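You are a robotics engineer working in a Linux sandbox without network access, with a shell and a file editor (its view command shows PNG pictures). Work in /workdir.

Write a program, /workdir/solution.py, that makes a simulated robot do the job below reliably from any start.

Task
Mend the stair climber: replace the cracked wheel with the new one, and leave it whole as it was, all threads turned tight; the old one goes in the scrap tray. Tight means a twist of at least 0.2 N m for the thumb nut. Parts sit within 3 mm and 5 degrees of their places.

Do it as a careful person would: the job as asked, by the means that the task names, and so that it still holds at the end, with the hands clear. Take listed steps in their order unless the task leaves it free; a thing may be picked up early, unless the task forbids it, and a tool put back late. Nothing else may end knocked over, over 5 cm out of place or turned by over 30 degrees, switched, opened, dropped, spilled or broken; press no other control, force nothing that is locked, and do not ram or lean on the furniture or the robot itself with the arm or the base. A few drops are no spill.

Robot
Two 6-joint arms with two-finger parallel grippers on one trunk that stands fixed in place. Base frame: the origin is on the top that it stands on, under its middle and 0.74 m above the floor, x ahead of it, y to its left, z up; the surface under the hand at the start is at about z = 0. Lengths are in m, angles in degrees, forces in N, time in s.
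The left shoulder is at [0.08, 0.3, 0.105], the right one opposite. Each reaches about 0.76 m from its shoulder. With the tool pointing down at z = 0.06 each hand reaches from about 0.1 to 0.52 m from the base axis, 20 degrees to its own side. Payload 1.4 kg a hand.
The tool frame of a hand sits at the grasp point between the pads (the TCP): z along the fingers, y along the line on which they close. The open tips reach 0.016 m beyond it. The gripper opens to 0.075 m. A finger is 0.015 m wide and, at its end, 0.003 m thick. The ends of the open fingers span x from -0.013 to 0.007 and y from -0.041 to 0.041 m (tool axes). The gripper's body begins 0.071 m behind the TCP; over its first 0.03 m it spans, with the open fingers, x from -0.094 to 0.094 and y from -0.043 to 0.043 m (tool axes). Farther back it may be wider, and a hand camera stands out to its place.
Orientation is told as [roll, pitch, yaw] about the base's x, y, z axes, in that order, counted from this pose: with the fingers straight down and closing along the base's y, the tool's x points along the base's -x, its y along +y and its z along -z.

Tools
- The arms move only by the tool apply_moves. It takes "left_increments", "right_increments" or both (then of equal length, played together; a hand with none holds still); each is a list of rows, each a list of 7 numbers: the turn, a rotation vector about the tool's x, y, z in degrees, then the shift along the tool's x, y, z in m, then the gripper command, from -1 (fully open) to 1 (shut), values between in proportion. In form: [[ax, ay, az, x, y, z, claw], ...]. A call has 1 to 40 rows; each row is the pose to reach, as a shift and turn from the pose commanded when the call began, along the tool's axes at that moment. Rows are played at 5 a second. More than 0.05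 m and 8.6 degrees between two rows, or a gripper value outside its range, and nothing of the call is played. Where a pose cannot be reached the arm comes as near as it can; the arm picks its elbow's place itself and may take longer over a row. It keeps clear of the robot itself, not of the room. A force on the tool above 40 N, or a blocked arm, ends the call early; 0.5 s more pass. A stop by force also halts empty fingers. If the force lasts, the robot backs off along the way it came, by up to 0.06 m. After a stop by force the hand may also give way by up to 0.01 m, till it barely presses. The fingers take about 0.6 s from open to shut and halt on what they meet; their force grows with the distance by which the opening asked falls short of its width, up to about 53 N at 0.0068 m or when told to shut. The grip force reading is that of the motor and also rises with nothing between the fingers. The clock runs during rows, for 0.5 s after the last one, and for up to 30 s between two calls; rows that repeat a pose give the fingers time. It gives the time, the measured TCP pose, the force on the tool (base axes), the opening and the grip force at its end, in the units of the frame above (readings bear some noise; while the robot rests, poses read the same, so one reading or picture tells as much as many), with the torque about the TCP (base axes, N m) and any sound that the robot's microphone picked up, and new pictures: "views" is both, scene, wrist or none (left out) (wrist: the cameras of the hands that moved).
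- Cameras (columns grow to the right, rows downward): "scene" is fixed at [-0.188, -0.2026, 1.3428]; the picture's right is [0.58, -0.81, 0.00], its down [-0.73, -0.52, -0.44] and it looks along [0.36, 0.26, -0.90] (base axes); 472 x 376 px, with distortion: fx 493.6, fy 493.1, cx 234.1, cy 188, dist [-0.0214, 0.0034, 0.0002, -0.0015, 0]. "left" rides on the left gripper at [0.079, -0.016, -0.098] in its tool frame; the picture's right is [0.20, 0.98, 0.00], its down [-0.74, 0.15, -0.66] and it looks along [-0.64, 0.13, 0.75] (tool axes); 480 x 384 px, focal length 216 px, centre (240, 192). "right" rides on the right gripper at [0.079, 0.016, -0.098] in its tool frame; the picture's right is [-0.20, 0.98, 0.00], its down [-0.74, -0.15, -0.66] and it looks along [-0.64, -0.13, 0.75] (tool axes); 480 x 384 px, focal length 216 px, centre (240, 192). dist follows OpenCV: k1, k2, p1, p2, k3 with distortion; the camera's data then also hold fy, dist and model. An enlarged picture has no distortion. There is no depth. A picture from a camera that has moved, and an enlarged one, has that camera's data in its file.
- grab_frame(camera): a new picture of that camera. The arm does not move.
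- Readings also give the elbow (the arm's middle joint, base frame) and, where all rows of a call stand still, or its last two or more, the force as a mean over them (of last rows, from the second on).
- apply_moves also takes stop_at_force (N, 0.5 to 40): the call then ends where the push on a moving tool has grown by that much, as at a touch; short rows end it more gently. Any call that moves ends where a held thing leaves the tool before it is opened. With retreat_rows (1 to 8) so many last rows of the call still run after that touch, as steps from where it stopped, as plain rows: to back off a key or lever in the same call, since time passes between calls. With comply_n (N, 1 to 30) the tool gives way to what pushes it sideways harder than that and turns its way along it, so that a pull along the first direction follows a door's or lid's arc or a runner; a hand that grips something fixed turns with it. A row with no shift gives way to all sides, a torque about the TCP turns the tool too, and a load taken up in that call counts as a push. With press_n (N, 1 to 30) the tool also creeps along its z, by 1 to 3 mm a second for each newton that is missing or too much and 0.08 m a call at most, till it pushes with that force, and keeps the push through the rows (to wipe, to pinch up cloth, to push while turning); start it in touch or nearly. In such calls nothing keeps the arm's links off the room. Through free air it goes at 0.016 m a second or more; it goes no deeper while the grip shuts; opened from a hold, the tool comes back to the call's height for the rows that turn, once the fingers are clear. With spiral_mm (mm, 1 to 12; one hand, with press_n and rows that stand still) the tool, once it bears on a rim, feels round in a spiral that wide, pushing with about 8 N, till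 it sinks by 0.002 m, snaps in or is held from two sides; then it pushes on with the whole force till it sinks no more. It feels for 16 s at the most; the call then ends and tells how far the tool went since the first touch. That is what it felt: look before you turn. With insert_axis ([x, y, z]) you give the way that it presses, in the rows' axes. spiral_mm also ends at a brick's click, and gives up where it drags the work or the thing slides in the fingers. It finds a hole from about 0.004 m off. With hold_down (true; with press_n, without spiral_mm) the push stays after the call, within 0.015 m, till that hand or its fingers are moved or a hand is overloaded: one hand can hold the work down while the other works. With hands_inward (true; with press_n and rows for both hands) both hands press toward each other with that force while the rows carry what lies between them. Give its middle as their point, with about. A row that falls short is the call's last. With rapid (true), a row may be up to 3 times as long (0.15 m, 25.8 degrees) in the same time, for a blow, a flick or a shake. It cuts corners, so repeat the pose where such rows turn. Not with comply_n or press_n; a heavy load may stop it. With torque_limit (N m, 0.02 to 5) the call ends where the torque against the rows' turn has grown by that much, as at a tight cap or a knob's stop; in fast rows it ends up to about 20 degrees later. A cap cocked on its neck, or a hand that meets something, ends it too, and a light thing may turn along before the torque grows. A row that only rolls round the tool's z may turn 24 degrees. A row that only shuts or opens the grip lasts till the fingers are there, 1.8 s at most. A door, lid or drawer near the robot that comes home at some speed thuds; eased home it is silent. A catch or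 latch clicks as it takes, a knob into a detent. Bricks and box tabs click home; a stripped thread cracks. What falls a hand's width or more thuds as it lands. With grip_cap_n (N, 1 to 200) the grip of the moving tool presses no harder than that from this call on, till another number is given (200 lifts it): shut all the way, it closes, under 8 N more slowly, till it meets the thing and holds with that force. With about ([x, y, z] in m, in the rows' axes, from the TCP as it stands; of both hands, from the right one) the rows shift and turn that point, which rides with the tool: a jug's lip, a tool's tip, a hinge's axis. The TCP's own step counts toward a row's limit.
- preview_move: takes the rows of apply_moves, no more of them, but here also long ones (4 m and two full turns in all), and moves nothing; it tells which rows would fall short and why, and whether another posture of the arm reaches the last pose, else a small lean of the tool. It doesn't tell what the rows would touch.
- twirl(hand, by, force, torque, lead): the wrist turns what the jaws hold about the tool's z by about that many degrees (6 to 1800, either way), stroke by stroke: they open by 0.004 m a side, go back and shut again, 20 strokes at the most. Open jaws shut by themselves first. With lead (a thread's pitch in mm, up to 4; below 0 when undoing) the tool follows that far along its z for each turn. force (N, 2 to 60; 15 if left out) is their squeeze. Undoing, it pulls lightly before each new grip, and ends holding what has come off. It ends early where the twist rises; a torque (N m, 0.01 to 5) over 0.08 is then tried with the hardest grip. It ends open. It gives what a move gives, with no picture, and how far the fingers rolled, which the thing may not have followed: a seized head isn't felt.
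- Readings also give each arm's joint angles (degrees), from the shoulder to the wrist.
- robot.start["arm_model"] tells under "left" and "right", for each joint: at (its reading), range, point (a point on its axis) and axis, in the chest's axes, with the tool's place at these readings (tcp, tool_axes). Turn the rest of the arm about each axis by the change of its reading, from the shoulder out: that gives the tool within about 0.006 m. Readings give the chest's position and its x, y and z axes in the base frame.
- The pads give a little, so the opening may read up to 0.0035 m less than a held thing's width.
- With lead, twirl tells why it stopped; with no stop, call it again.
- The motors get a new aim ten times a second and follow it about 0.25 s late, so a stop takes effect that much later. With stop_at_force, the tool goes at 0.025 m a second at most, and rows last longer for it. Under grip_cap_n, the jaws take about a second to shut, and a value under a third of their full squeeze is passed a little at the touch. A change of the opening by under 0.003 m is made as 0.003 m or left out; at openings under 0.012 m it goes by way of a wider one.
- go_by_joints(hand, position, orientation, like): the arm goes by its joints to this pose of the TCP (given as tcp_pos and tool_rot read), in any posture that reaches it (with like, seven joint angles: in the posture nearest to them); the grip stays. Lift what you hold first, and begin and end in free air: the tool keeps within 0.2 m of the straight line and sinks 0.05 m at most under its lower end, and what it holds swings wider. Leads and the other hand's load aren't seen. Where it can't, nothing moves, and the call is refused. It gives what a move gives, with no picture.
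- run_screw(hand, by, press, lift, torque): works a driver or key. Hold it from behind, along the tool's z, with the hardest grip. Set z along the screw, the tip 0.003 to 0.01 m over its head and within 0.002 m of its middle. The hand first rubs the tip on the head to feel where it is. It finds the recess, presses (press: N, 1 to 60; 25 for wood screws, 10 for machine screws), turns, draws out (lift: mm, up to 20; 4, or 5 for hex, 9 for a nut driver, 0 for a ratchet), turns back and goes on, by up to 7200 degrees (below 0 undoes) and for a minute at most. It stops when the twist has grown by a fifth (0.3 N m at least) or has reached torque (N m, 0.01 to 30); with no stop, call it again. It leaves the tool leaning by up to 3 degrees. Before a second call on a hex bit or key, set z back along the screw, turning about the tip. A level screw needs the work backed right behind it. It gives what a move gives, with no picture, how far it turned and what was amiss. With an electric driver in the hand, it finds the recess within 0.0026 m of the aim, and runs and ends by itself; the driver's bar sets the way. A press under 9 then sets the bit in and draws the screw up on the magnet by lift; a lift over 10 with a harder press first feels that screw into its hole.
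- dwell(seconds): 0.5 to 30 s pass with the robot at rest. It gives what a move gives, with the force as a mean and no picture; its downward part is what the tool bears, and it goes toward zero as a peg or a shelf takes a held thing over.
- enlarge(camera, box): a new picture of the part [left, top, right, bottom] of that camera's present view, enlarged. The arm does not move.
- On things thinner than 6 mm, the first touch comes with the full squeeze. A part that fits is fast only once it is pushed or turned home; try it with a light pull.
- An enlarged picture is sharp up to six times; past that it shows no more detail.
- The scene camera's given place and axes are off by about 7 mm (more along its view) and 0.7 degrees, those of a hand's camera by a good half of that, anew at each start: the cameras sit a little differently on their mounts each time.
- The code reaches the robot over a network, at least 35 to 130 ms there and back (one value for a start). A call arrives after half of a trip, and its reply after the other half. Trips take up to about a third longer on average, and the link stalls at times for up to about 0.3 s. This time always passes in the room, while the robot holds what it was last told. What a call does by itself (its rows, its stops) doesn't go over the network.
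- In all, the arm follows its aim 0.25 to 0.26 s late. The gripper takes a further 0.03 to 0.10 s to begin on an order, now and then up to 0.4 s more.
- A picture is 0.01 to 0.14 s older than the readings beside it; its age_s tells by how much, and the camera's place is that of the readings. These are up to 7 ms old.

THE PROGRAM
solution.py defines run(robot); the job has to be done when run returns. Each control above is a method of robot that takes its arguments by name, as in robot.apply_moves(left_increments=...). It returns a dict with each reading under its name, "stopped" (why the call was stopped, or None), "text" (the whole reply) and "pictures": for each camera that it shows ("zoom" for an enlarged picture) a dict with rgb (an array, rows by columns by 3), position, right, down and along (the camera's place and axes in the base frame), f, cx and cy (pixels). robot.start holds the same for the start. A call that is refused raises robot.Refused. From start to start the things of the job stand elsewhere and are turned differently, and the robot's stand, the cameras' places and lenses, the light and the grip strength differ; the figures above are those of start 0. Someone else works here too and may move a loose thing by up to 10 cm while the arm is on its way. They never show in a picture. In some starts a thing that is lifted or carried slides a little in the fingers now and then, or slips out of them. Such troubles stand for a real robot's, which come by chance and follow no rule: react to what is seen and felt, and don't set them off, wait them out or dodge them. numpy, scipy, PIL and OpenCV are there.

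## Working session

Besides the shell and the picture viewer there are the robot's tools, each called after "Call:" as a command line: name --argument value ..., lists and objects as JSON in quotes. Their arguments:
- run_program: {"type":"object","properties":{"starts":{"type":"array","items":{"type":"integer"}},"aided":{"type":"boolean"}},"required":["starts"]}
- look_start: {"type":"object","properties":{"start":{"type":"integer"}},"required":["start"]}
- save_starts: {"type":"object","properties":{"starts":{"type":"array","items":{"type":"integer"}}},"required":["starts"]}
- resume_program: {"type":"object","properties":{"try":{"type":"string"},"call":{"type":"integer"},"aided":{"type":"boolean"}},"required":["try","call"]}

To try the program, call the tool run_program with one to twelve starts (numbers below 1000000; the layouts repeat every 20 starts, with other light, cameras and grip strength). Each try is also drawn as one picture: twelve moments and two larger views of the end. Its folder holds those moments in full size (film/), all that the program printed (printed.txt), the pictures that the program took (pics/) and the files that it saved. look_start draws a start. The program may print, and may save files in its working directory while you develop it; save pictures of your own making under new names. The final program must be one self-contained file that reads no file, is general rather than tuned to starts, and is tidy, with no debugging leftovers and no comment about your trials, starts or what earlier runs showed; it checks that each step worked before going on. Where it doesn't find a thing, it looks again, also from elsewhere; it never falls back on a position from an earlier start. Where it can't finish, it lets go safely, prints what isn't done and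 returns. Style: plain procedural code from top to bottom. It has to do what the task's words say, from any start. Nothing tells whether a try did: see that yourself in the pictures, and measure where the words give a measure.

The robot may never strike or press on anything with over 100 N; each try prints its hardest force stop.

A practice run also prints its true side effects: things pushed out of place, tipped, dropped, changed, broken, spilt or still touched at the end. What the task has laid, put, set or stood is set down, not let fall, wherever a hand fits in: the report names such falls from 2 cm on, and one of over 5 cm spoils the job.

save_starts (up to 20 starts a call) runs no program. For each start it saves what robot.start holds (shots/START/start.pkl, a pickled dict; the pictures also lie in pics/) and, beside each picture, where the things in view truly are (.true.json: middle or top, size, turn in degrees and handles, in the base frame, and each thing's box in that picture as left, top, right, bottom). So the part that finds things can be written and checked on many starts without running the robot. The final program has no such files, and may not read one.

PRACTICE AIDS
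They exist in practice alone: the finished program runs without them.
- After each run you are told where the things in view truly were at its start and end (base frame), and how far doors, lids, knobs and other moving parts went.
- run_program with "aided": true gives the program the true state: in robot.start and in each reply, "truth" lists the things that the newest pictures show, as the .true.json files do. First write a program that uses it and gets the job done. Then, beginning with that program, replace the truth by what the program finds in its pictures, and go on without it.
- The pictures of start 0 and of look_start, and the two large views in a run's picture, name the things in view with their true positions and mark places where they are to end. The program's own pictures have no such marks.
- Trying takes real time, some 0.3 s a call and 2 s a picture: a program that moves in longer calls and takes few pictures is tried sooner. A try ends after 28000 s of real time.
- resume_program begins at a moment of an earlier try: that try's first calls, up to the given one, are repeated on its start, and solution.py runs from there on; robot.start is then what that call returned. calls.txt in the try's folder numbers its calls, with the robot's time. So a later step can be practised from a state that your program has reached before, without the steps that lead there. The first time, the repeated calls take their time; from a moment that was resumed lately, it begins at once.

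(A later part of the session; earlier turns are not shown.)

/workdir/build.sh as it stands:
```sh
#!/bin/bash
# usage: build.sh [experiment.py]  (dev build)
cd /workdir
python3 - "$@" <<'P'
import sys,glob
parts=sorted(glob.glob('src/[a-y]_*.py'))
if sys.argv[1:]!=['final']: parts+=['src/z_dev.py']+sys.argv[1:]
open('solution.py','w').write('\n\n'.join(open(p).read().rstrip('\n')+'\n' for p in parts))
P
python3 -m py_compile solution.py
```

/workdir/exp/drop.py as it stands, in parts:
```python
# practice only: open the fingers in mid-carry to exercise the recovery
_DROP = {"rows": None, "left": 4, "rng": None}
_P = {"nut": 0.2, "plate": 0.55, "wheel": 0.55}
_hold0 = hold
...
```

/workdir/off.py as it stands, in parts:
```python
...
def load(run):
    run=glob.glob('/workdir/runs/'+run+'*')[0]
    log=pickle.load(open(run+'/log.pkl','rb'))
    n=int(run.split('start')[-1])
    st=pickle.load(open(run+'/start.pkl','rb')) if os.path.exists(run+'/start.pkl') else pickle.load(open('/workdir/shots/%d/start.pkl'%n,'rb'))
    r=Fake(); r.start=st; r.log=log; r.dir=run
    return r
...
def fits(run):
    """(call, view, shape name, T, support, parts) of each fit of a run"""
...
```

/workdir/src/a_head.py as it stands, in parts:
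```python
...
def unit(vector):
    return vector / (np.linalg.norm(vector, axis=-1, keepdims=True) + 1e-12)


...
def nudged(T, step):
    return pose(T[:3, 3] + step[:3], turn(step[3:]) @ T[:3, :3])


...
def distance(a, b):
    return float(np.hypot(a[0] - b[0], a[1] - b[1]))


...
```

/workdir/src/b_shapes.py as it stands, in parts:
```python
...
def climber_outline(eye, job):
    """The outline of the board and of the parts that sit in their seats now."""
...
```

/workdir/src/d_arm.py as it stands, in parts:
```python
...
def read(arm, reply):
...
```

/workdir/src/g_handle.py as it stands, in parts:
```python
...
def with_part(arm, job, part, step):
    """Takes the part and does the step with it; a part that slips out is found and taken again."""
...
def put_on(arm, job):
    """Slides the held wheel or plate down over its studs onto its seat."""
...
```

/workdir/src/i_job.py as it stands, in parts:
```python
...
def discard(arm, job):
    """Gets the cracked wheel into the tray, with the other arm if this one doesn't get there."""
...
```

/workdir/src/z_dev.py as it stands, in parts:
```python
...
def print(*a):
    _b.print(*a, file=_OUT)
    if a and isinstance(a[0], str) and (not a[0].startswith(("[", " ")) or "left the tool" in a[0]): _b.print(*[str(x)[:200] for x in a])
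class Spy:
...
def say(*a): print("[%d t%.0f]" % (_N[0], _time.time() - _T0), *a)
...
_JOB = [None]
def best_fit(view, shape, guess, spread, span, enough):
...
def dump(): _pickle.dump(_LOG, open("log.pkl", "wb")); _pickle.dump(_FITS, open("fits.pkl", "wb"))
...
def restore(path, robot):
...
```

Call:
run_program --starts '[173,193,160,163]' --aided true

```text
start 173: the program ran to its end; ended at 1047 s after 552 calls; force stops 0; side effects: none; picture: runs/034_start173/film.png
truly, at the start (base frame, m): wheel middle [0.396, -0.007, 0.02], turned -1.0 degrees; wheel middle [0.268, 0.07, 0.045], turned -45.0 degrees; wheel middle [0.178, 0.046, 0.045], turned -45.0 degrees; star plate middle [0.239, 0.041, 0.08], turned -45.0 degrees; thumb nut middle [0.268, 0.07, 0.078], turned -45.0 degrees; thumb nut middle [0.178, 0.046, 0.078], turned -45.0 degrees; thumb nut middle [0.244, -0.02, 0.078], turned -45.0 degrees; cracked wheel middle [0.244, -0.02, 0.045], turned -45.0 degrees; scrap tray top [0.463, -0.209, 0.004], turned -45.0 degrees; scrap tray middle [0.463, -0.209, 0.018], turned -45.0 degrees; stock carton middle [0.594, -0.403, 0.025], turned -46.0 degrees; stock carton middle [0.728, -0.269, 0.025], turned -44.0 degrees; leaflet middle [0.481, 0.177, 0.133], turned -50.0 degrees
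truly, at the end (base frame, m): wheel middle [0.244, -0.02, 0.045], turned -17.0 degrees; wheel middle [0.268, 0.07, 0.045], turned -45.0 degrees; wheel middle [0.178, 0.046, 0.045], turned -45.0 degrees; star plate middle [0.239, 0.042, 0.079], turned -45.0 degrees; thumb nut middle [0.268, 0.07, 0.078], turned -48.0 degrees; thumb nut middle [0.178, 0.046, 0.078], turned 74.0 degrees; thumb nut middle [0.244, -0.02, 0.078], turned 62.0 degrees; cracked wheel middle [0.459, -0.211, 0.024], turned -90.0 degrees; scrap tray top [0.463, -0.209, 0.004], turned -45.0 degrees; scrap tray middle [0.463, -0.209, 0.018], turned -45.0 degrees; stock carton middle [0.594, -0.403, 0.025], turned -46.0 degrees; stock carton middle [0.728, -0.269, 0.025], turned -44.0 degrees; leaflet middle [0.481, 0.177, 0.133], turned -50.0 degrees
The stair climber is mended.

start 193: the program ran to its end; ended at 1016 s after 522 calls; force stops 0; side effects: none; picture: runs/034_start193/film.png
truly, at the start (base frame, m): wheel middle [0.396, -0.007, 0.02], turned -1.0 degrees; wheel middle [0.268, 0.07, 0.045], turned -45.0 degrees; wheel middle [0.178, 0.046, 0.045], turned -45.0 degrees; star plate middle [0.239, 0.041, 0.08], turned -45.0 degrees; thumb nut middle [0.268, 0.07, 0.078], turned -45.0 degrees; thumb nut middle [0.178, 0.046, 0.078], turned -45.0 degrees; thumb nut middle [0.244, -0.02, 0.078], turned -45.0 degrees; cracked wheel middle [0.244, -0.02, 0.045], turned -45.0 degrees; scrap tray top [0.463, -0.209, 0.004], turned -45.0 degrees; scrap tray middle [0.463, -0.209, 0.018], turned -45.0 degrees; stock carton middle [0.594, -0.403, 0.025], turned -46.0 degrees; stock carton middle [0.064, 0.665, 0.025], turned -44.0 degrees; stock carton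 middle [0.728, -0.269, 0.025], turned -44.0 degrees; leaflet middle [0.481, 0.177, 0.133], turned -50.0 degrees
truly, at the end (base frame, m): wheel middle [0.244, -0.021, 0.045], turned 162.0 degrees; wheel middle [0.268, 0.07, 0.045], turned -45.0 degrees; wheel middle [0.178, 0.046, 0.045], turned -45.0 degrees; star plate middle [0.239, 0.042, 0.079], turned -45.0 degrees; thumb nut middle [0.268, 0.07, 0.078], turned 67.0 degrees; thumb nut middle [0.178, 0.046, 0.078], turned 73.0 degrees; thumb nut middle [0.244, -0.02, 0.078], turned 69.0 degrees; cracked wheel middle [0.459, -0.213, 0.024], turned -88.0 degrees; scrap tray top [0.463, -0.209, 0.004], turned -45.0 degrees; scrap tray middle [0.463, -0.209, 0.018], turned -45.0 degrees; stock carton middle [0.594, -0.403, 0.025], turned -46.0 degrees; stock carton middle [0.064, 0.665, 0.025], turned -44.0 degrees; stock carton middle [0.728, -0.269, 0.025], turned -44.0 degrees; leaflet middle [0.481, 0.177, 0.133], turned -50.0 degrees
The stair climber is mended.

start 160: the program ran to its end; ended at 987 s after 495 calls; force stops 0; side effects: none; picture: runs/034_start160/film.png
truly, at the start (base frame, m): wheel middle [0.15, 0.097, 0.02], turned 31.0 degrees; wheel middle [0.389, 0.21, 0.045], turned -90.0 degrees; wheel middle [0.308, 0.257, 0.045], turned -90.0 degrees; star plate middle [0.348, 0.21, 0.08], turned -90.0 degrees; thumb nut middle [0.389, 0.21, 0.078], turned -90.0 degrees; thumb nut middle [0.308, 0.257, 0.078], turned -90.0 degrees; thumb nut middle [0.308, 0.163, 0.078], turned -90.0 degrees; cracked wheel middle [0.308, 0.163, 0.045], turned -90.0 degrees; scrap tray top [0.33, -0.125, 0.004], turned -90.0 degrees; stock carton middle [0.475, -0.355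, 0.025], turned -89.0 degrees; stock carton middle [0.285, -0.355, 0.025], turned -91.0 degrees; scrap tray middle [0.33, -0.125, 0.018], turned -90.0 degrees; stock carton middle [0.665, -0.355, 0.025], turned -91.0 degrees; leaflet middle [0.645, 0.123, 0.133], turned -91.0 degrees
truly, at the end (base frame, m): wheel middle [0.308, 0.164, 0.045], turned 73.0 degrees; wheel middle [0.389, 0.21, 0.045], turned -90.0 degrees; wheel middle [0.308, 0.257, 0.045], turned -90.0 degrees; star plate middle [0.348, 0.21, 0.079], turned -90.0 degrees; thumb nut middle [0.389, 0.21, 0.078], turned 30.0 degrees; thumb nut middle [0.308, 0.257, 0.078], turned -22.0 degrees; thumb nut middle [0.308, 0.163, 0.078], turned 2.0 degrees; cracked wheel middle [0.333, -0.125, 0.024], turned 152.0 degrees; scrap tray top [0.33, -0.125, 0.004], turned -90.0 degrees; stock carton middle [0.475, -0.355, 0.025], turned -89.0 degrees; stock carton middle [0.285, -0.355, 0.025], turned -91.0 degrees; scrap tray middle [0.33, -0.125, 0.018], turned -90.0 degrees; stock carton middle [0.665, -0.355, 0.025], turned -91.0 degrees; leaflet middle [0.645, 0.123, 0.133], turned -91.0 degrees
The stair climber is mended.

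start 163: the program ran to its end; ended at 950 s after 472 calls; force stops 0; side effects: none; picture: runs/034_start163/film.png
truly, at the start (base frame, m): wheel middle [0.137, 0.095, 0.02], turned 0.0 degrees; wheel middle [0.389, 0.21, 0.045], turned -90.0 degrees; wheel middle [0.308, 0.257, 0.045], turned -90.0 degrees; star plate middle [0.348, 0.21, 0.08], turned -90.0 degrees; thumb nut middle [0.389, 0.21, 0.078], turned -90.0 degrees; thumb nut middle [0.308, 0.257, 0.078], turned -90.0 degrees; thumb nut middle [0.308, 0.163, 0.078], turned -90.0 degrees; cracked wheel middle [0.308, 0.163, 0.045], turned -90.0 degrees; scrap tray top [0.33, -0.125, 0.004], turned -90.0 degrees; stock carton middle [0.475, -0.355, 0.025], turned -89.0 degrees; stock carton middle [0.285, -0.355, 0.025], turned -91.0 degrees; leaflet middle [0.57, 0.32, 0.133], turned -89.0 degrees; scrap tray middle [0.33, -0.125, 0.018], turned -90.0 degrees; stock carton middle [0.665, -0.355, 0.025], turned -91.0 degrees; remote middle [0.355, -0.687, 0.008], turned 15.0 degrees; battery middle [0.26, -0.687, 0.009], turned 9.0 degrees
truly, at the end (base frame, m): wheel middle [0.308, 0.163, 0.045], turned 41.0 degrees; wheel middle [0.389, 0.21, 0.045], turned -90.0 degrees; wheel middle [0.308, 0.257, 0.045], turned -90.0 degrees; star plate middle [0.348, 0.21, 0.079], turned -90.0 degrees; thumb nut middle [0.389, 0.21, 0.078], turned 25.0 degrees; thumb nut middle [0.308, 0.257, 0.078], turned 30.0 degrees; thumb nut middle [0.308, 0.163, 0.078], turned 30.0 degrees; cracked wheel middle [0.33, -0.127, 0.024], turned 152.0 degrees; scrap tray top [0.33, -0.125, 0.004], turned -90.0 degrees; stock carton middle [0.475, -0.355, 0.025], turned -89.0 degrees; stock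 carton middle [0.285, -0.355, 0.025], turned -91.0 degrees; leaflet middle [0.57, 0.32, 0.133], turned -89.0 degrees; scrap tray middle [0.33, -0.125, 0.018], turned -90.0 degrees; stock carton middle [0.665, -0.355, 0.025], turned -91.0 degrees; remote middle [0.355, -0.687, 0.008], turned 15.0 degrees; battery middle [0.26, -0.687, 0.009], turned 9.0 degrees
The stair climber is mended.
```

```bash
cd /workdir && for s in 173 193 160 163; do echo == $s; grep -n "reach" runs/034_start$s/log.txt | grep -v "every row" | cut -c1-200; done; grep -n -A22 ">> change_arms" runs/034_start193/log.txt | cut -c1-200 | head -60; grep -n "CHECK\|>> take\|>> scrap" runs/034_start160/log.txt | head -20; cat exp/srch.py
```

```text
== 173
== 193
== 160
== 163
249:[174 t587] >> change_arms 
250-[174 t587] >> retire 
251-[177 t597]   travel   | tcp [247.07 468.5  169.83] yaw 0.6 lean 2.8 w 47.3 F [-2.3, -1.2, -0.8] Mz 0.07 
252-[180 t600]       fit 0.86 [-5.23 -1.88  6.3 ] [ 0.33  0.02 -0.16]
253-[181 t605]   travel   | tcp [232.6  12.8 146.6] yaw 60.4 lean 2.4 w 49.9 F [-0.4, -1.6, -0.8] Mz -0.02 
254-[182 t606]       fit 0.11 [-4.04  7.46  3.55] [ 0.17 -1.04 -0.4 ]
255-[182 t606]       fit 0.93 [-15.18  19.13   3.18] [ 2.67 -2.14  5.2 ]
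256-[182 t606]   align  True off [-3.84  3.18 -3.89  4.1  -0.44  1.37] | tcp [250.02   0.02 144.88] yaw 55.2 lean 1.2 w 49.9 F [-0.4, -1.6, -0.8] Mz -0.02 
257-[182 t606] >> take cracked wheel
258-[183 t608]   travel   | tcp [254.93 -19.09  89.48] yaw 54.4 lean 1.0 w 40.9 F [1.3, 2.1, 1.2] Mz -0.02 
259-[184 t609]       fit 0.97 [1.01 1.32 0.87] [-0.03 -0.07 -0.12]
260-[184 t609]   align  True off [-3.87  2.84 -3.18  3.75 -0.52  1.21] | tcp [254.14 -20.44  88.57] yaw 54.5 lean 1.1 w 40.9 F [1.3, 2.1, 1.2] Mz -0.02 
261-[184 t609]   see cracked wheel True | tcp [254.14 -20.44  88.57] yaw 54.5 lean 1.1 w 40.9 F [1.3, 2.1, 1.2] Mz -0.02 
262-[186 t613]   settle   | tcp [259.14 -20.47  87.05] yaw 54.7 lean 0.3 w 40.9 F [1.5, 1.9, 1.3] Mz 0.0 
263-[187 t614]       fit 0.98 [-0.55  0.03 -0.03] [-0.17 -0.1   0.17]
264-[187 t614]   align  True off [-4.06  2.77 -3.06  3.61 -0.7   1.19] | tcp [259.68 -20.81  86.9 ] yaw 54.5 lean 0.2 w 40.9 F [1.5, 1.9, 1.3] Mz 0.0 
265-[187 t614]   see cracked wheel True | tcp [259.68 -20.81  86.9 ] yaw 54.5 lean 0.2 w 40.9 F [1.5, 1.9, 1.3] Mz 0.0 
266-[189 t617]       fit 0.96 [-0.45  0.93 -0.23] [ 0.03  0.17 -0.09]
267-[189 t617]   align  True off [-4.1   2.57 -2.86  3.54 -0.54  1.06] | tcp [258.26 -22.69  73.14] yaw 54.6 lean 0.1 w 40.9 F [1.1, 0.6, 5.2] Mz 0.0 
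268-[189 t617]   see cracked wheel True | tcp [258.26 -22.69  73.14] yaw 54.6 lean 0.1 w 40.9 F [1.1, 0.6, 5.2] Mz 0.0 
269-[192 t623]   settle   | tcp [257.83 -21.52  87.45] yaw 54.7 lean 0.5 w 40.9 F [0.8, 0.6, 2.6] Mz 0.02 
270-[193 t623]       fit 0.97 [ 0.34 -0.79 -0.11] [-0.06 -0.09  0.03]
271-[193 t623]   align  True off [-4.06  2.68 -3.02  3.59 -0.65  1.12] | tcp [257.6  -20.83  87.49] yaw 54.7 lean 0.4 w 40.9 F [0.8, 0.6, 2.6] Mz 0.02 
--
295:[209 t664] >> change_arms 
296-[209 t664] >> retire 
297-[211 t669]   travel   | tcp [ 395.78 -313.58  150.02] yaw -4.2 lean 2.5 w 40.6 F [4.3, 0.7, 1.8] Mz 0.04 
298-[212 t673]   travel   | tcp [234.29  51.09 147.53] yaw -55.0 lean 0.2 w 47.3 F [-1.4, 1.7, -0.3] Mz 0.04 
299-[213 t674]       fit 0.98 [-0.5  -0.25  0.36] [-0.07 -0.09 -0.21]
300-[213 t674]   align  True off [-0.01  0.07 -0.6  -2.37  1.33 -0.01] | tcp [234.95  51.12 147.22] yaw -54.8 lean 0.2 w 47.3 F [-1.4, 1.7, -0.3] Mz 0.04 
301-[213 t674] >> take new wheel
302-[214 t679]   travel   | tcp [410.9   -5.79  68.51] yaw -131.0 lean 0.4 w 41.3 F [-4.0, 3.3, -1.8] Mz 0.03 
303-[215 t680]       fit 0.82 [ 0.68 -0.76  1.  ] [-0.31 -0.93 -0.  ]
304-[215 t680]   see new wheel True | tcp [410.9   -5.79  68.51] yaw -131.0 lean 0.4 w 41.3 F [-4.0, 3.3, -1.8] Mz 0.03 
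305-[216 t682]   settle   | tcp [411.93  -5.6   63.62] yaw -130.9 lean 0.4 w 41.3 F [2.8, -3.4, 1.9] Mz 0.02 
306-[217 t683]       fit 0.82 [-1.52 -1.04  0.46] [ 0.22 -0.21  0.  ]
307-[217 t683]   see new wheel True | tcp [411.93  -5.6   63.62] yaw -130.9 lean 0.4 w 41.3 F [2.8, -3.4, 1.9] Mz 0.02 
308-[219 t685]       fit 0.76 [-0.7  -0.52  0.01] [0.52 0.7  0.01]
309-[219 t685]   see new wheel True | tcp [409.72  -5.65  48.75] yaw -130.9 lean 0.7 w 41.3 F [4.7, -3.9, 2.6] Mz 0.0 TRUE [('wheel', (0.396, -0.007, 0.02), -1.0, 1)]
310-[219 t685]   straddle new wheel True | tcp [409.72  -5.65  48.75] yaw -130.9 lean 0.7 w 41.3 F [4.7, -3.9, 2.6] Mz 0.0 
311-[220 t687]   close_on new wheel True | tcp [410.02  -6.38  48.64] yaw -130.9 lean 0.3 w 22.6 F [3.0, -0.8, 1.8] Mz -0.02 
312-[222 t690]       fit 0.78 [ 0.27 -0.15 -0.3 ] [-0.2  -0.36 -0.01]
313-[222 t690]   see_grasp  True g [-1.15  0.31 48.87] tilt [-0.49 -0.19] | tcp [408.87  -3.91  55.7 ] yaw -130.9 lean 1.0 w 22.6 F [-3.2, 4.8, -2.1] Mz 0.0 TRUE [('wheel', (0.394, -0.005, 0.027), -1.
314-[222 t690] >> put_on 
315-[222 t691] >> line_up 
316-[223 t706]   travel   | tcp [258.47 -20.69 127.27] yaw 31.4 lean 1.0 w 22.6 F [2.2, -1.3, 0.3] Mz -0.04 TRUE [('wheel', (0.245, -0.02, 0.099), 162.0, 1)]
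317-[224 t706]       fit 0.98 [-0.75  0.19  0.02] [-0.15  0.03  0.03]
89:[59 t236] CHECKPOINT 59 call 59
154:[107 t417] CHECKPOINT 107 call 107
221:[156 t579] CHECKPOINT 156 call 156
222:[156 t579] >> take plate
257:[181 t626] CHECKPOINT 181 call 181
258:[181 t626] >> take cracked wheel
274:[190 t651] >> scrap 
287:[200 t675] CHECKPOINT 200 call 200
288:[200 t675] >> take new wheel
341:[238 t770] CHECKPOINT 238 call 238
342:[238 t770] >> take plate
382:[269 t859] CHECKPOINT 269 call 269
383:[269 t859] >> take nut
477:[335 t1085] CHECKPOINT 335 call 335
478:[335 t1085] >> take nut
589:[418 t1398] CHECKPOINT 418 call 418
590:[418 t1398] >> take nut
def run(robot):
    robot = Spy(robot)
    st = restore(CK, robot); job, arm, part = st["job"], st["arm"], st["part"]; _JOB[0] = job
    read(arm, robot.start); arm["aim"] = arm["q"]; assert arm["opening"] < 0.01
    try:
        with_part(arm, job, part, lambda: park(arm, job, [arm]))
        say("done", part["place"], lean(part["pose"]))
    except Trouble as t: print("Stopped:", t)
    finally:
        dump()
```

```bash
cd /workdir && cat > t.py <<'E'
from off import *
rng=np.random.default_rng(0)
for run in ('034_start193','034_start173'):
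    L=open('runs/%s/log.txt'%run).read().split('\n')
    i=[k for k,l in enumerate(L) if '>> change_arms' in l][0]
    l=[l for l in L[i:] if 'align' in l][0]; print(l[:90]); n0=int(l[1:].split()[0])
    F=[f for f in fits(run) if f[0]==n0]
    n,get,name,T,s,parts=F[-1]; v=get()
    ck=sorted(glob.glob('runs/%s/ck_*.pkl'%run),key=lambda f:int(f.split('ck_')[1][:-4]))
    job=pickle.load(open(ck[0],'rb'))[1]['job']
    for p,(nm,pl,se) in zip(job['parts'],parts): p['place'],p['seated']=pl,se
    for size in (1,1.5,2):
        res=[]
        for k in range(20):
            step=size*np.r_[unit(rng.normal(size=2))*0.025,rng.normal()*0.006,np.radians(rng.normal(size=2)*2),np.radians(rng.choice([-5,5]))]
            G=nudged(T,step)
            for shift, angle, span in ((0.004, 1.5, 0.008), (0.012, 4, 0.025), (0.02, 5, 0.05)):
                seen, support = best_fit(v, lambda eye: climber_outline(eye, job), G, [shift] * 3 + [angle] * 3, span, 0.65)
                if support>0.5: break
            res.append('-' if support<=0.5 else 'o' if distance(seen[:3,3],T[:3,3])<0.004 else 'X')
        print(size,''.join(res))
E
python3 t.py
```

```text
[182 t606]   align  True off [-3.84  3.18 -3.89  4.1  -0.44  1.37] | tcp [250.02   0.02 14
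1 oooooooooooooooooooo
1.5 oooooooooo-ooooooooo
2 -oX-ooooXoo-ooo-oooo
[183 t617]   align  True off [-3.79  3.09 -3.74  4.08 -0.64  0.84] | tcp [249.44  -2.78 14
1 oooooooooooooooooooo
1.5 ooooX-ooooooooo-oooo
2 ooX-oooo-ooooo---Xoo
```

```bash
cd /workdir && cat > exp/x.py <<'E'
_reaches = reaches_tray
def reaches_tray(arm, job): return arm["side"] == "right" and _reaches(arm, job)
def run(robot):
    robot = Spy(robot)
    st = restore("/workdir/runs/034_start160/ck_181.pkl", robot); job, arm = st["job"], st["arm"]; _JOB[0] = job
    read(arm, robot.start)
    try:
        discard(arm, job)
        say("done", job["cracked"]["place"])
        with_part(arm, job, job["spare"], lambda: put_on(arm, job))
    except Trouble as t: print("Stopped:", t)
    finally:
        dump()
E
./build.sh exp/x.py; sed -n 180,183p runs/034_start160/calls.txt | cut -c1-100
```

```text
180 392.4 s enlarge
181 394.4 s apply_moves
182 400.6 s apply_moves
183 400.7 s enlarge
```

Call:
resume_program --try "034_start160" --call 181 --aided true

```text
start 160: the program ran to its end; ended at 547 s after 97 calls; force stops 0; side effects: none; picture: runs/035_start160/film.png
truly, at the start (base frame, m): wheel middle [0.15, 0.097, 0.02], turned 31.0 degrees; wheel middle [0.389, 0.21, 0.045], turned -90.0 degrees; wheel middle [0.308, 0.257, 0.045], turned -90.0 degrees; star plate middle [0.348, 0.21, 0.08], turned -90.0 degrees; thumb nut middle [0.389, 0.21, 0.078], turned -90.0 degrees; thumb nut middle [0.308, 0.257, 0.078], turned -90.0 degrees; thumb nut middle [0.308, 0.163, 0.078], turned -90.0 degrees; cracked wheel middle [0.308, 0.163, 0.045], turned -90.0 degrees; scrap tray top [0.33, -0.125, 0.004], turned -90.0 degrees; stock carton middle [0.475, -0.355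, 0.025], turned -89.0 degrees; stock carton middle [0.285, -0.355, 0.025], turned -91.0 degrees; scrap tray middle [0.33, -0.125, 0.018], turned -90.0 degrees; stock carton middle [0.665, -0.355, 0.025], turned -91.0 degrees; leaflet middle [0.645, 0.123, 0.133], turned -91.0 degrees
truly, at the end (base frame, m): wheel middle [0.308, 0.163, 0.045], turned 72.0 degrees; wheel middle [0.389, 0.21, 0.045], turned -90.0 degrees; wheel middle [0.308, 0.257, 0.045], turned -90.0 degrees; star plate middle [0.368, 0.451, 0.014], turned -43.0 degrees; thumb nut middle [0.252, 0.074, 0.008], turned -97.0 degrees; thumb nut middle [0.237, 0.143, 0.008], turned 132.0 degrees; thumb nut middle [0.33, 0.039, 0.008], turned -70.0 degrees; cracked wheel middle [0.336, -0.123, 0.024], turned -159.0 degrees; scrap tray top [0.33, -0.125, 0.004], turned -90.0 degrees; stock carton middle [0.475, -0.355, 0.025], turned -89.0 degrees; stock carton middle [0.285, -0.355, 0.025], turned -91.0 degrees; scrap tray middle [0.33, -0.125, 0.018], turned -90.0 degrees; stock carton middle [0.665, -0.355, 0.025], turned -91.0 degrees; leaflet middle [0.645, 0.123, 0.133], turned -91.0 degrees
```

```bash
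cd /workdir && grep -v " fit 0.[6-9]\|settle\| see " runs/035_start160/log.txt | cut -c1-210 | head -70
```

```text
[181 t377] >> take cracked wheel
[182 t381]   travel   | tcp [290.8  155.52  95.88] yaw -31.6 lean 0.4 w 40.7 F [1.2, 0.1, 1.4] Mz 0.0 
[183 t382]   align  True off [-0.19  2.02 -1.52  5.1  -0.74 -0.17] | tcp [296.01 154.72  95.27] yaw -31.5 lean 0.2 w 40.7 F [1.2, 0.1, 1.4] Mz 0.0 
[185 t385]   align  True off [-0.18  2.11 -1.55  5.1  -0.85 -0.23] | tcp [291.31 156.82  86.21] yaw -31.9 lean 0.5 w 40.7 F [0.9, 1.0, 1.7] Mz -0.02 
[187 t387]   align  True off [ 0.26  2.1  -1.59  5.14 -0.6  -0.11] | tcp [290.41 157.12  73.29] yaw -31.9 lean 0.3 w 40.7 F [-0.1, -0.3, 1.6] Mz 0.02 
[187 t387]   straddle cracked wheel True | tcp [290.41 157.12  73.29] yaw -31.9 lean 0.3 w 40.7 F [-0.1, -0.3, 1.6] Mz 0.02 
[188 t389]   close_on cracked wheel True | tcp [290.11 156.81  73.2 ] yaw -32.0 lean 0.1 w 22.8 F [-0.9, 1.1, 4.6] Mz 0.04 
[190 t397]   see_grasp  True g [-0.87  0.22 49.03] tilt [-0.2   0.07] | tcp [290.99 156.81 131.92] yaw -32.1 lean 0.9 w 22.8 F [-3.0, 1.5, -4.0] Mz 0.01 TRUE [('cracked wheel', (0.309, 0.163, 0.103), -90.0, 1)]
[190 t397] >> scrap 
[190 t397] >> park 
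   [191 preview_move] every row is in reach
[192 t404]   travel   | tcp [172.65 -15.65  96.04] yaw -69.5 lean 0.2 w 22.8 F [-0.2, 1.5, -0.2] Mz 0.02 TRUE [('cracked wheel', (0.2, -0.006, 0.067), -127.0, 0)]
[193 t405]   spot_is_bare  True | tcp [172.65 -15.65  96.04] yaw -69.5 lean 0.2 w 22.8 F [-0.2, 1.5, -0.2] Mz 0.02 
[193 t405] >> set_down 
[194 t405]   see_grasp  True g [-0.71  0.21 48.87] tilt [-0.31  0.05] | tcp [172.65 -15.65  96.04] yaw -69.5 lean 0.2 w 22.8 F [-0.2, 1.5, -0.2] Mz 0.02 
[195 t409]   travel   | tcp [173.62 -13.88  64.45] yaw -69.8 lean 0.1 w 22.8 F [-0.4, -0.6, 0.2] Mz -0.03 TRUE [('cracked wheel', (0.2, -0.005, 0.035), -128.0, 1)]
[196 t412]   lower  4.87 | tcp [173.57 -13.13  48.89] yaw -70.0 lean 0.1 w 22.8 F [1.8, -2.0, 8.0] Mz 0.03 TRUE [('cracked wheel', (0.2, -0.004, 0.02), -128.0, 1)]
[198 t416]   let_go   | tcp [173.66 -12.65  49.54] yaw -69.9 lean 0.2 w 40.8 F [-0.5, 0.5, 0.3] Mz 0.0 TRUE [('cracked wheel', (0.2, -0.004, 0.02), -128.0, 0)]
[200 t418] >> change_arms 
[200 t418] >> retire 
[202 t423]   travel   | tcp [389.84 290.98 136.09] yaw 0.0 lean 4.6 w 40.8 F [-5.1, 0.1, -2.7] Mz -0.02 
[206 t430]   travel   | tcp [230.4  39.7 151. ] yaw 63.5 lean 5.3 w 50.0 F [-2.7, -4.2, -2.2] Mz -0.02 
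[207 t431]       fit 0.05 [-2.73 -3.77 -5.47] [-0.09  0.18 -0.47]
[207 t431]   align  True off [-1.8  -1.85  4.64  2.02 -1.4  -6.08] | tcp [229.81  12.26 145.95] yaw 67.8 lean 1.5 w 50.0 F [-2.7, -4.2, -2.2] Mz -0.02 
[207 t431] >> take cracked wheel
   [208 preview_move] every row is in reach
[209 t435]   travel   | tcp [174.22 -13.1   70.65] yaw 68.7 lean 0.5 w 41.0 F [1.2, 0.2, 1.4] Mz 0.04 
   [211 preview_move] every row is in reach
[212 t437]   travel   | tcp [186.13 -17.7   64.63] yaw 65.4 lean 1.1 w 41.0 F [-0.6, -1.7, 0.7] Mz 0.04 
[218 t444]   straddle cracked wheel True | tcp [190.15 -18.45  46.78] yaw 65.2 lean 0.5 w 41.0 F [0.6, 0.6, 1.7] Mz 0.01 
[219 t446]   close_on cracked wheel True | tcp [189.75 -18.35  46.67] yaw 65.2 lean 0.5 w 22.7 F [0.2, 0.7, 4.2] Mz 0.02 
[221 t451]   see_grasp  True g [ 1.18  0.06 49.41] tilt [ 0.02 -0.28] | tcp [189.98 -20.23  55.26] yaw 65.1 lean 1.2 w 22.7 F [-0.6, -1.0, -2.6] Mz -0.01 TRUE [('cracked wheel', (0.199, -0.006, 0.027), -128.0, 
[221 t451] >> scrap 
[222 t458]   travel   | tcp [ 309.57 -132.07  104.75] yaw 33.9 lean 0.3 w 22.7 F [-3.5, -2.2, -2.1] Mz 0.06 TRUE [('cracked wheel', (0.327, -0.116, 0.082), -159.0, 1)]
[224 t461]   travel   | tcp [ 316.06 -140.46  105.53] yaw 34.2 lean 0.2 w 22.7 F [1.2, 1.6, -1.0] Mz -0.01 TRUE [('cracked wheel', (0.333, -0.125, 0.082), -159.0, 1)]
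[225 t462] >> set_down 
[226 t462]   see_grasp  True g [ 1.09  0.07 49.57] tilt [ 0.13 -0.33] | tcp [ 316.06 -140.46  105.53] yaw 34.2 lean 0.2 w 22.7 F [1.2, 1.6, -1.0] Mz -0.01 
[227 t466]   travel   | tcp [ 316.46 -138.04   62.08] yaw 34.5 lean 0.7 w 22.7 F [0.4, -0.2, 0.6] Mz -0.02 TRUE [('cracked wheel', (0.336, -0.123, 0.039), -159.0, 2)]
[228 t468]   lower  5.37 | tcp [ 315.28 -139.83   47.01] yaw 34.1 lean 0.5 w 22.7 F [1.3, 1.8, 7.0] Mz 0.05 TRUE [('cracked wheel', (0.335, -0.124, 0.024), -159.0, 2)]
[230 t471]   let_go   | tcp [ 314.93 -139.43   47.74] yaw 34.2 lean 0.6 w 40.7 F [-0.7, -0.3, 0.2] Mz -0.01 TRUE [('cracked wheel', (0.336, -0.123, 0.024), -159.0, 0)]
[232 t474] >> change_arms 
[232 t474] >> retire 
[234 t481]   travel   | tcp [ 377.25 -305.7   150.45] yaw 3.9 lean 3.0 w 40.7 F [-2.6, 0.0, -1.9] Mz -0.04 
[235 t483]   travel   | tcp [292.14 210.38 151.94] yaw -20.3 lean 1.2 w 40.8 F [3.5, -0.5, 1.0] Mz -0.02 
[236 t484]   align  True off [ 0.69  0.82  0.19  4.47 -0.97  0.65] | tcp [286.24 208.89 150.12] yaw -19.9 lean 1.3 w 40.8 F [3.5, -0.5, 1.0] Mz -0.02 
[236 t484] done tray
[236 t484] >> take new wheel
   [237 preview_move] every row is in reach
[238 t488]   travel   | tcp [121.33  90.29  73.31] yaw -73.6 lean 0.9 w 40.8 F [-0.9, -0.3, 1.0] Mz 0.06 
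[244 t496]   straddle new wheel True | tcp [118.55  93.41  49.44] yaw -73.5 lean 0.5 w 40.8 F [-0.3, 0.8, 4.6] Mz -0.03 
[245 t498]   close_on new wheel True | tcp [118.97  93.21  49.42] yaw -73.4 lean 0.4 w 22.7 F [0.3, 2.0, 6.2] Mz -0.02 
[247 t502]   see_grasp  True g [-1.64  0.14 48.53] tilt [0.07 0.02] | tcp [119.83  93.89  61.6 ] yaw -73.4 lean 0.5 w 22.7 F [0.5, 0.3, -3.1] Mz -0.03 TRUE [('wheel', (0.151, 0.097, 0.031), 31.0, 0)]
[247 t502] >> put_on 
[247 t502] >> line_up 
[248 t510]   travel   | tcp [288.34 158.48 136.  ] yaw -32.7 lean 0.7 w 22.7 F [0.5, -1.7, -0.1] Mz -0.03 TRUE [('wheel', (0.312, 0.164, 0.108), 71.0, 1)]
[249 t511]   align  True off [ 0.44  2.14 -1.38  4.98 -0.77 -0.02] | tcp [293.69 157.84 136.38] yaw -33.1 lean 0.5 w 22.7 F [0.5, -1.7, -0.1] Mz -0.03 
[250 t512]   see_grasp  True g [-1.74  0.17 48.61] tilt [ 0.15 -0.02] | tcp [293.69 157.84 136.38] yaw -33.1 lean 0.5 w 22.7 F [0.5, -1.7, -0.1] Mz -0.03 
[253 t520]   align  True off [-0.07  2.19 -1.58  5.12 -0.88 -0.14] | tcp [290.29 158.07 132.08] yaw -31.8 lean 0.2 w 22.7 F [0.7, -0.1, 0.8] Mz -0.06 
[256 t533]   align  True off [-0.08  2.2  -1.63  5.11 -0.93 -0.08] | tcp [289.03 157.9  130.67] yaw -32.0 lean 0.5 w 22.7 F [-0.5, 1.1, 0.0] Mz 0.0 
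[259 t543]   align  True off [ 0.04  2.16 -1.49  5.03 -0.79  0.06] | tcp [288.38 157.45 131.41] yaw -32.1 lean 0.1 w 22.7 F [0.4, 1.3, 0.1] Mz 0.03 
[259 t543]   line_up   | tcp [288.38 157.45 131.41] yaw -32.1 lean 0.1 w 22.7 F [0.4, 1.3, 0.1] Mz 0.03 TRUE [('wheel', (0.307, 0.164, 0.103), 72.0, 1)]
[260 t548]   lower  2.66 | tcp [287.7  158.03 114.07] yaw -32.0 lean 0.1 w 22.7 F [0.7, -1.0, 3.3] Mz -0.03 TRUE [('wheel', (0.306, 0.164, 0.086), 72.0, 0)]
[261 t552]   lower  18.42 | tcp [287.05 158.84 112.49] yaw -31.9 lean 1.2 w 22.7 F [1.2, -1.6, 17.1] Mz -0.02 TRUE [('wheel', (0.306, 0.164, 0.086), 72.0, 2)]
[262 t552]   align  True off [ 0.34  2.12 -1.77  5.34 -0.54  0.15] | tcp [286.61 158.24 113.94] yaw -32.1 lean 1.2 w 22.7 F [1.2, -1.6, 17.1] Mz -0.02 
[263 t553]   see_grasp  True g [-1.63  0.15 48.52] tilt [0.05 0.06] | tcp [286.61 158.24 113.94] yaw -32.1 lean 1.2 w 22.7 F [1.2, -1.6, 17.1] Mz -0.02 
[264 t557] >> line_up 
[265 t559]   travel   | tcp [289.52 157.6  135.51] yaw -32.1 lean 0.2 w 22.7 F [2.0, -2.0, 1.2] Mz 0.02 TRUE [('wheel', (0.308, 0.163, 0.105), 72.0, 0)]
[266 t560]   align  True off [ 0.32  2.26 -1.43  4.98 -0.74 -0.01] | tcp [289.48 157.17 133.38] yaw -32.2 lean 0.3 w 22.7 F [2.0, -2.0, 1.2] Mz 0.02 
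[267 t560]   see_grasp  True g [-1.68  0.19 48.54] tilt [ 0.1  -0.03] | tcp [289.48 157.17 133.38] yaw -32.2 lean 0.3 w 22.7 F [2.0, -2.0, 1.2] Mz 0.02 
[269 t566]   align  True off [ 0.3   2.1  -1.52  5.08 -0.81 -0.08] | tcp [289.67 157.18 132.8 ] yaw -32.3 lean 0.3 w 22.7 F [0.8, 0.2, -0.2] Mz -0.02 
```

```bash
cd /workdir && sed -i 's/_P = {"nut": 0.2, "plate": 0.55, "wheel": 0.55}/_P = {"nut": 0.22, "plate": 0.35, "wheel": 0.4}/; s/"left": 4/"left": 3/' exp/drop.py && ./build.sh exp/drop.py
```

```text
(no output)
```

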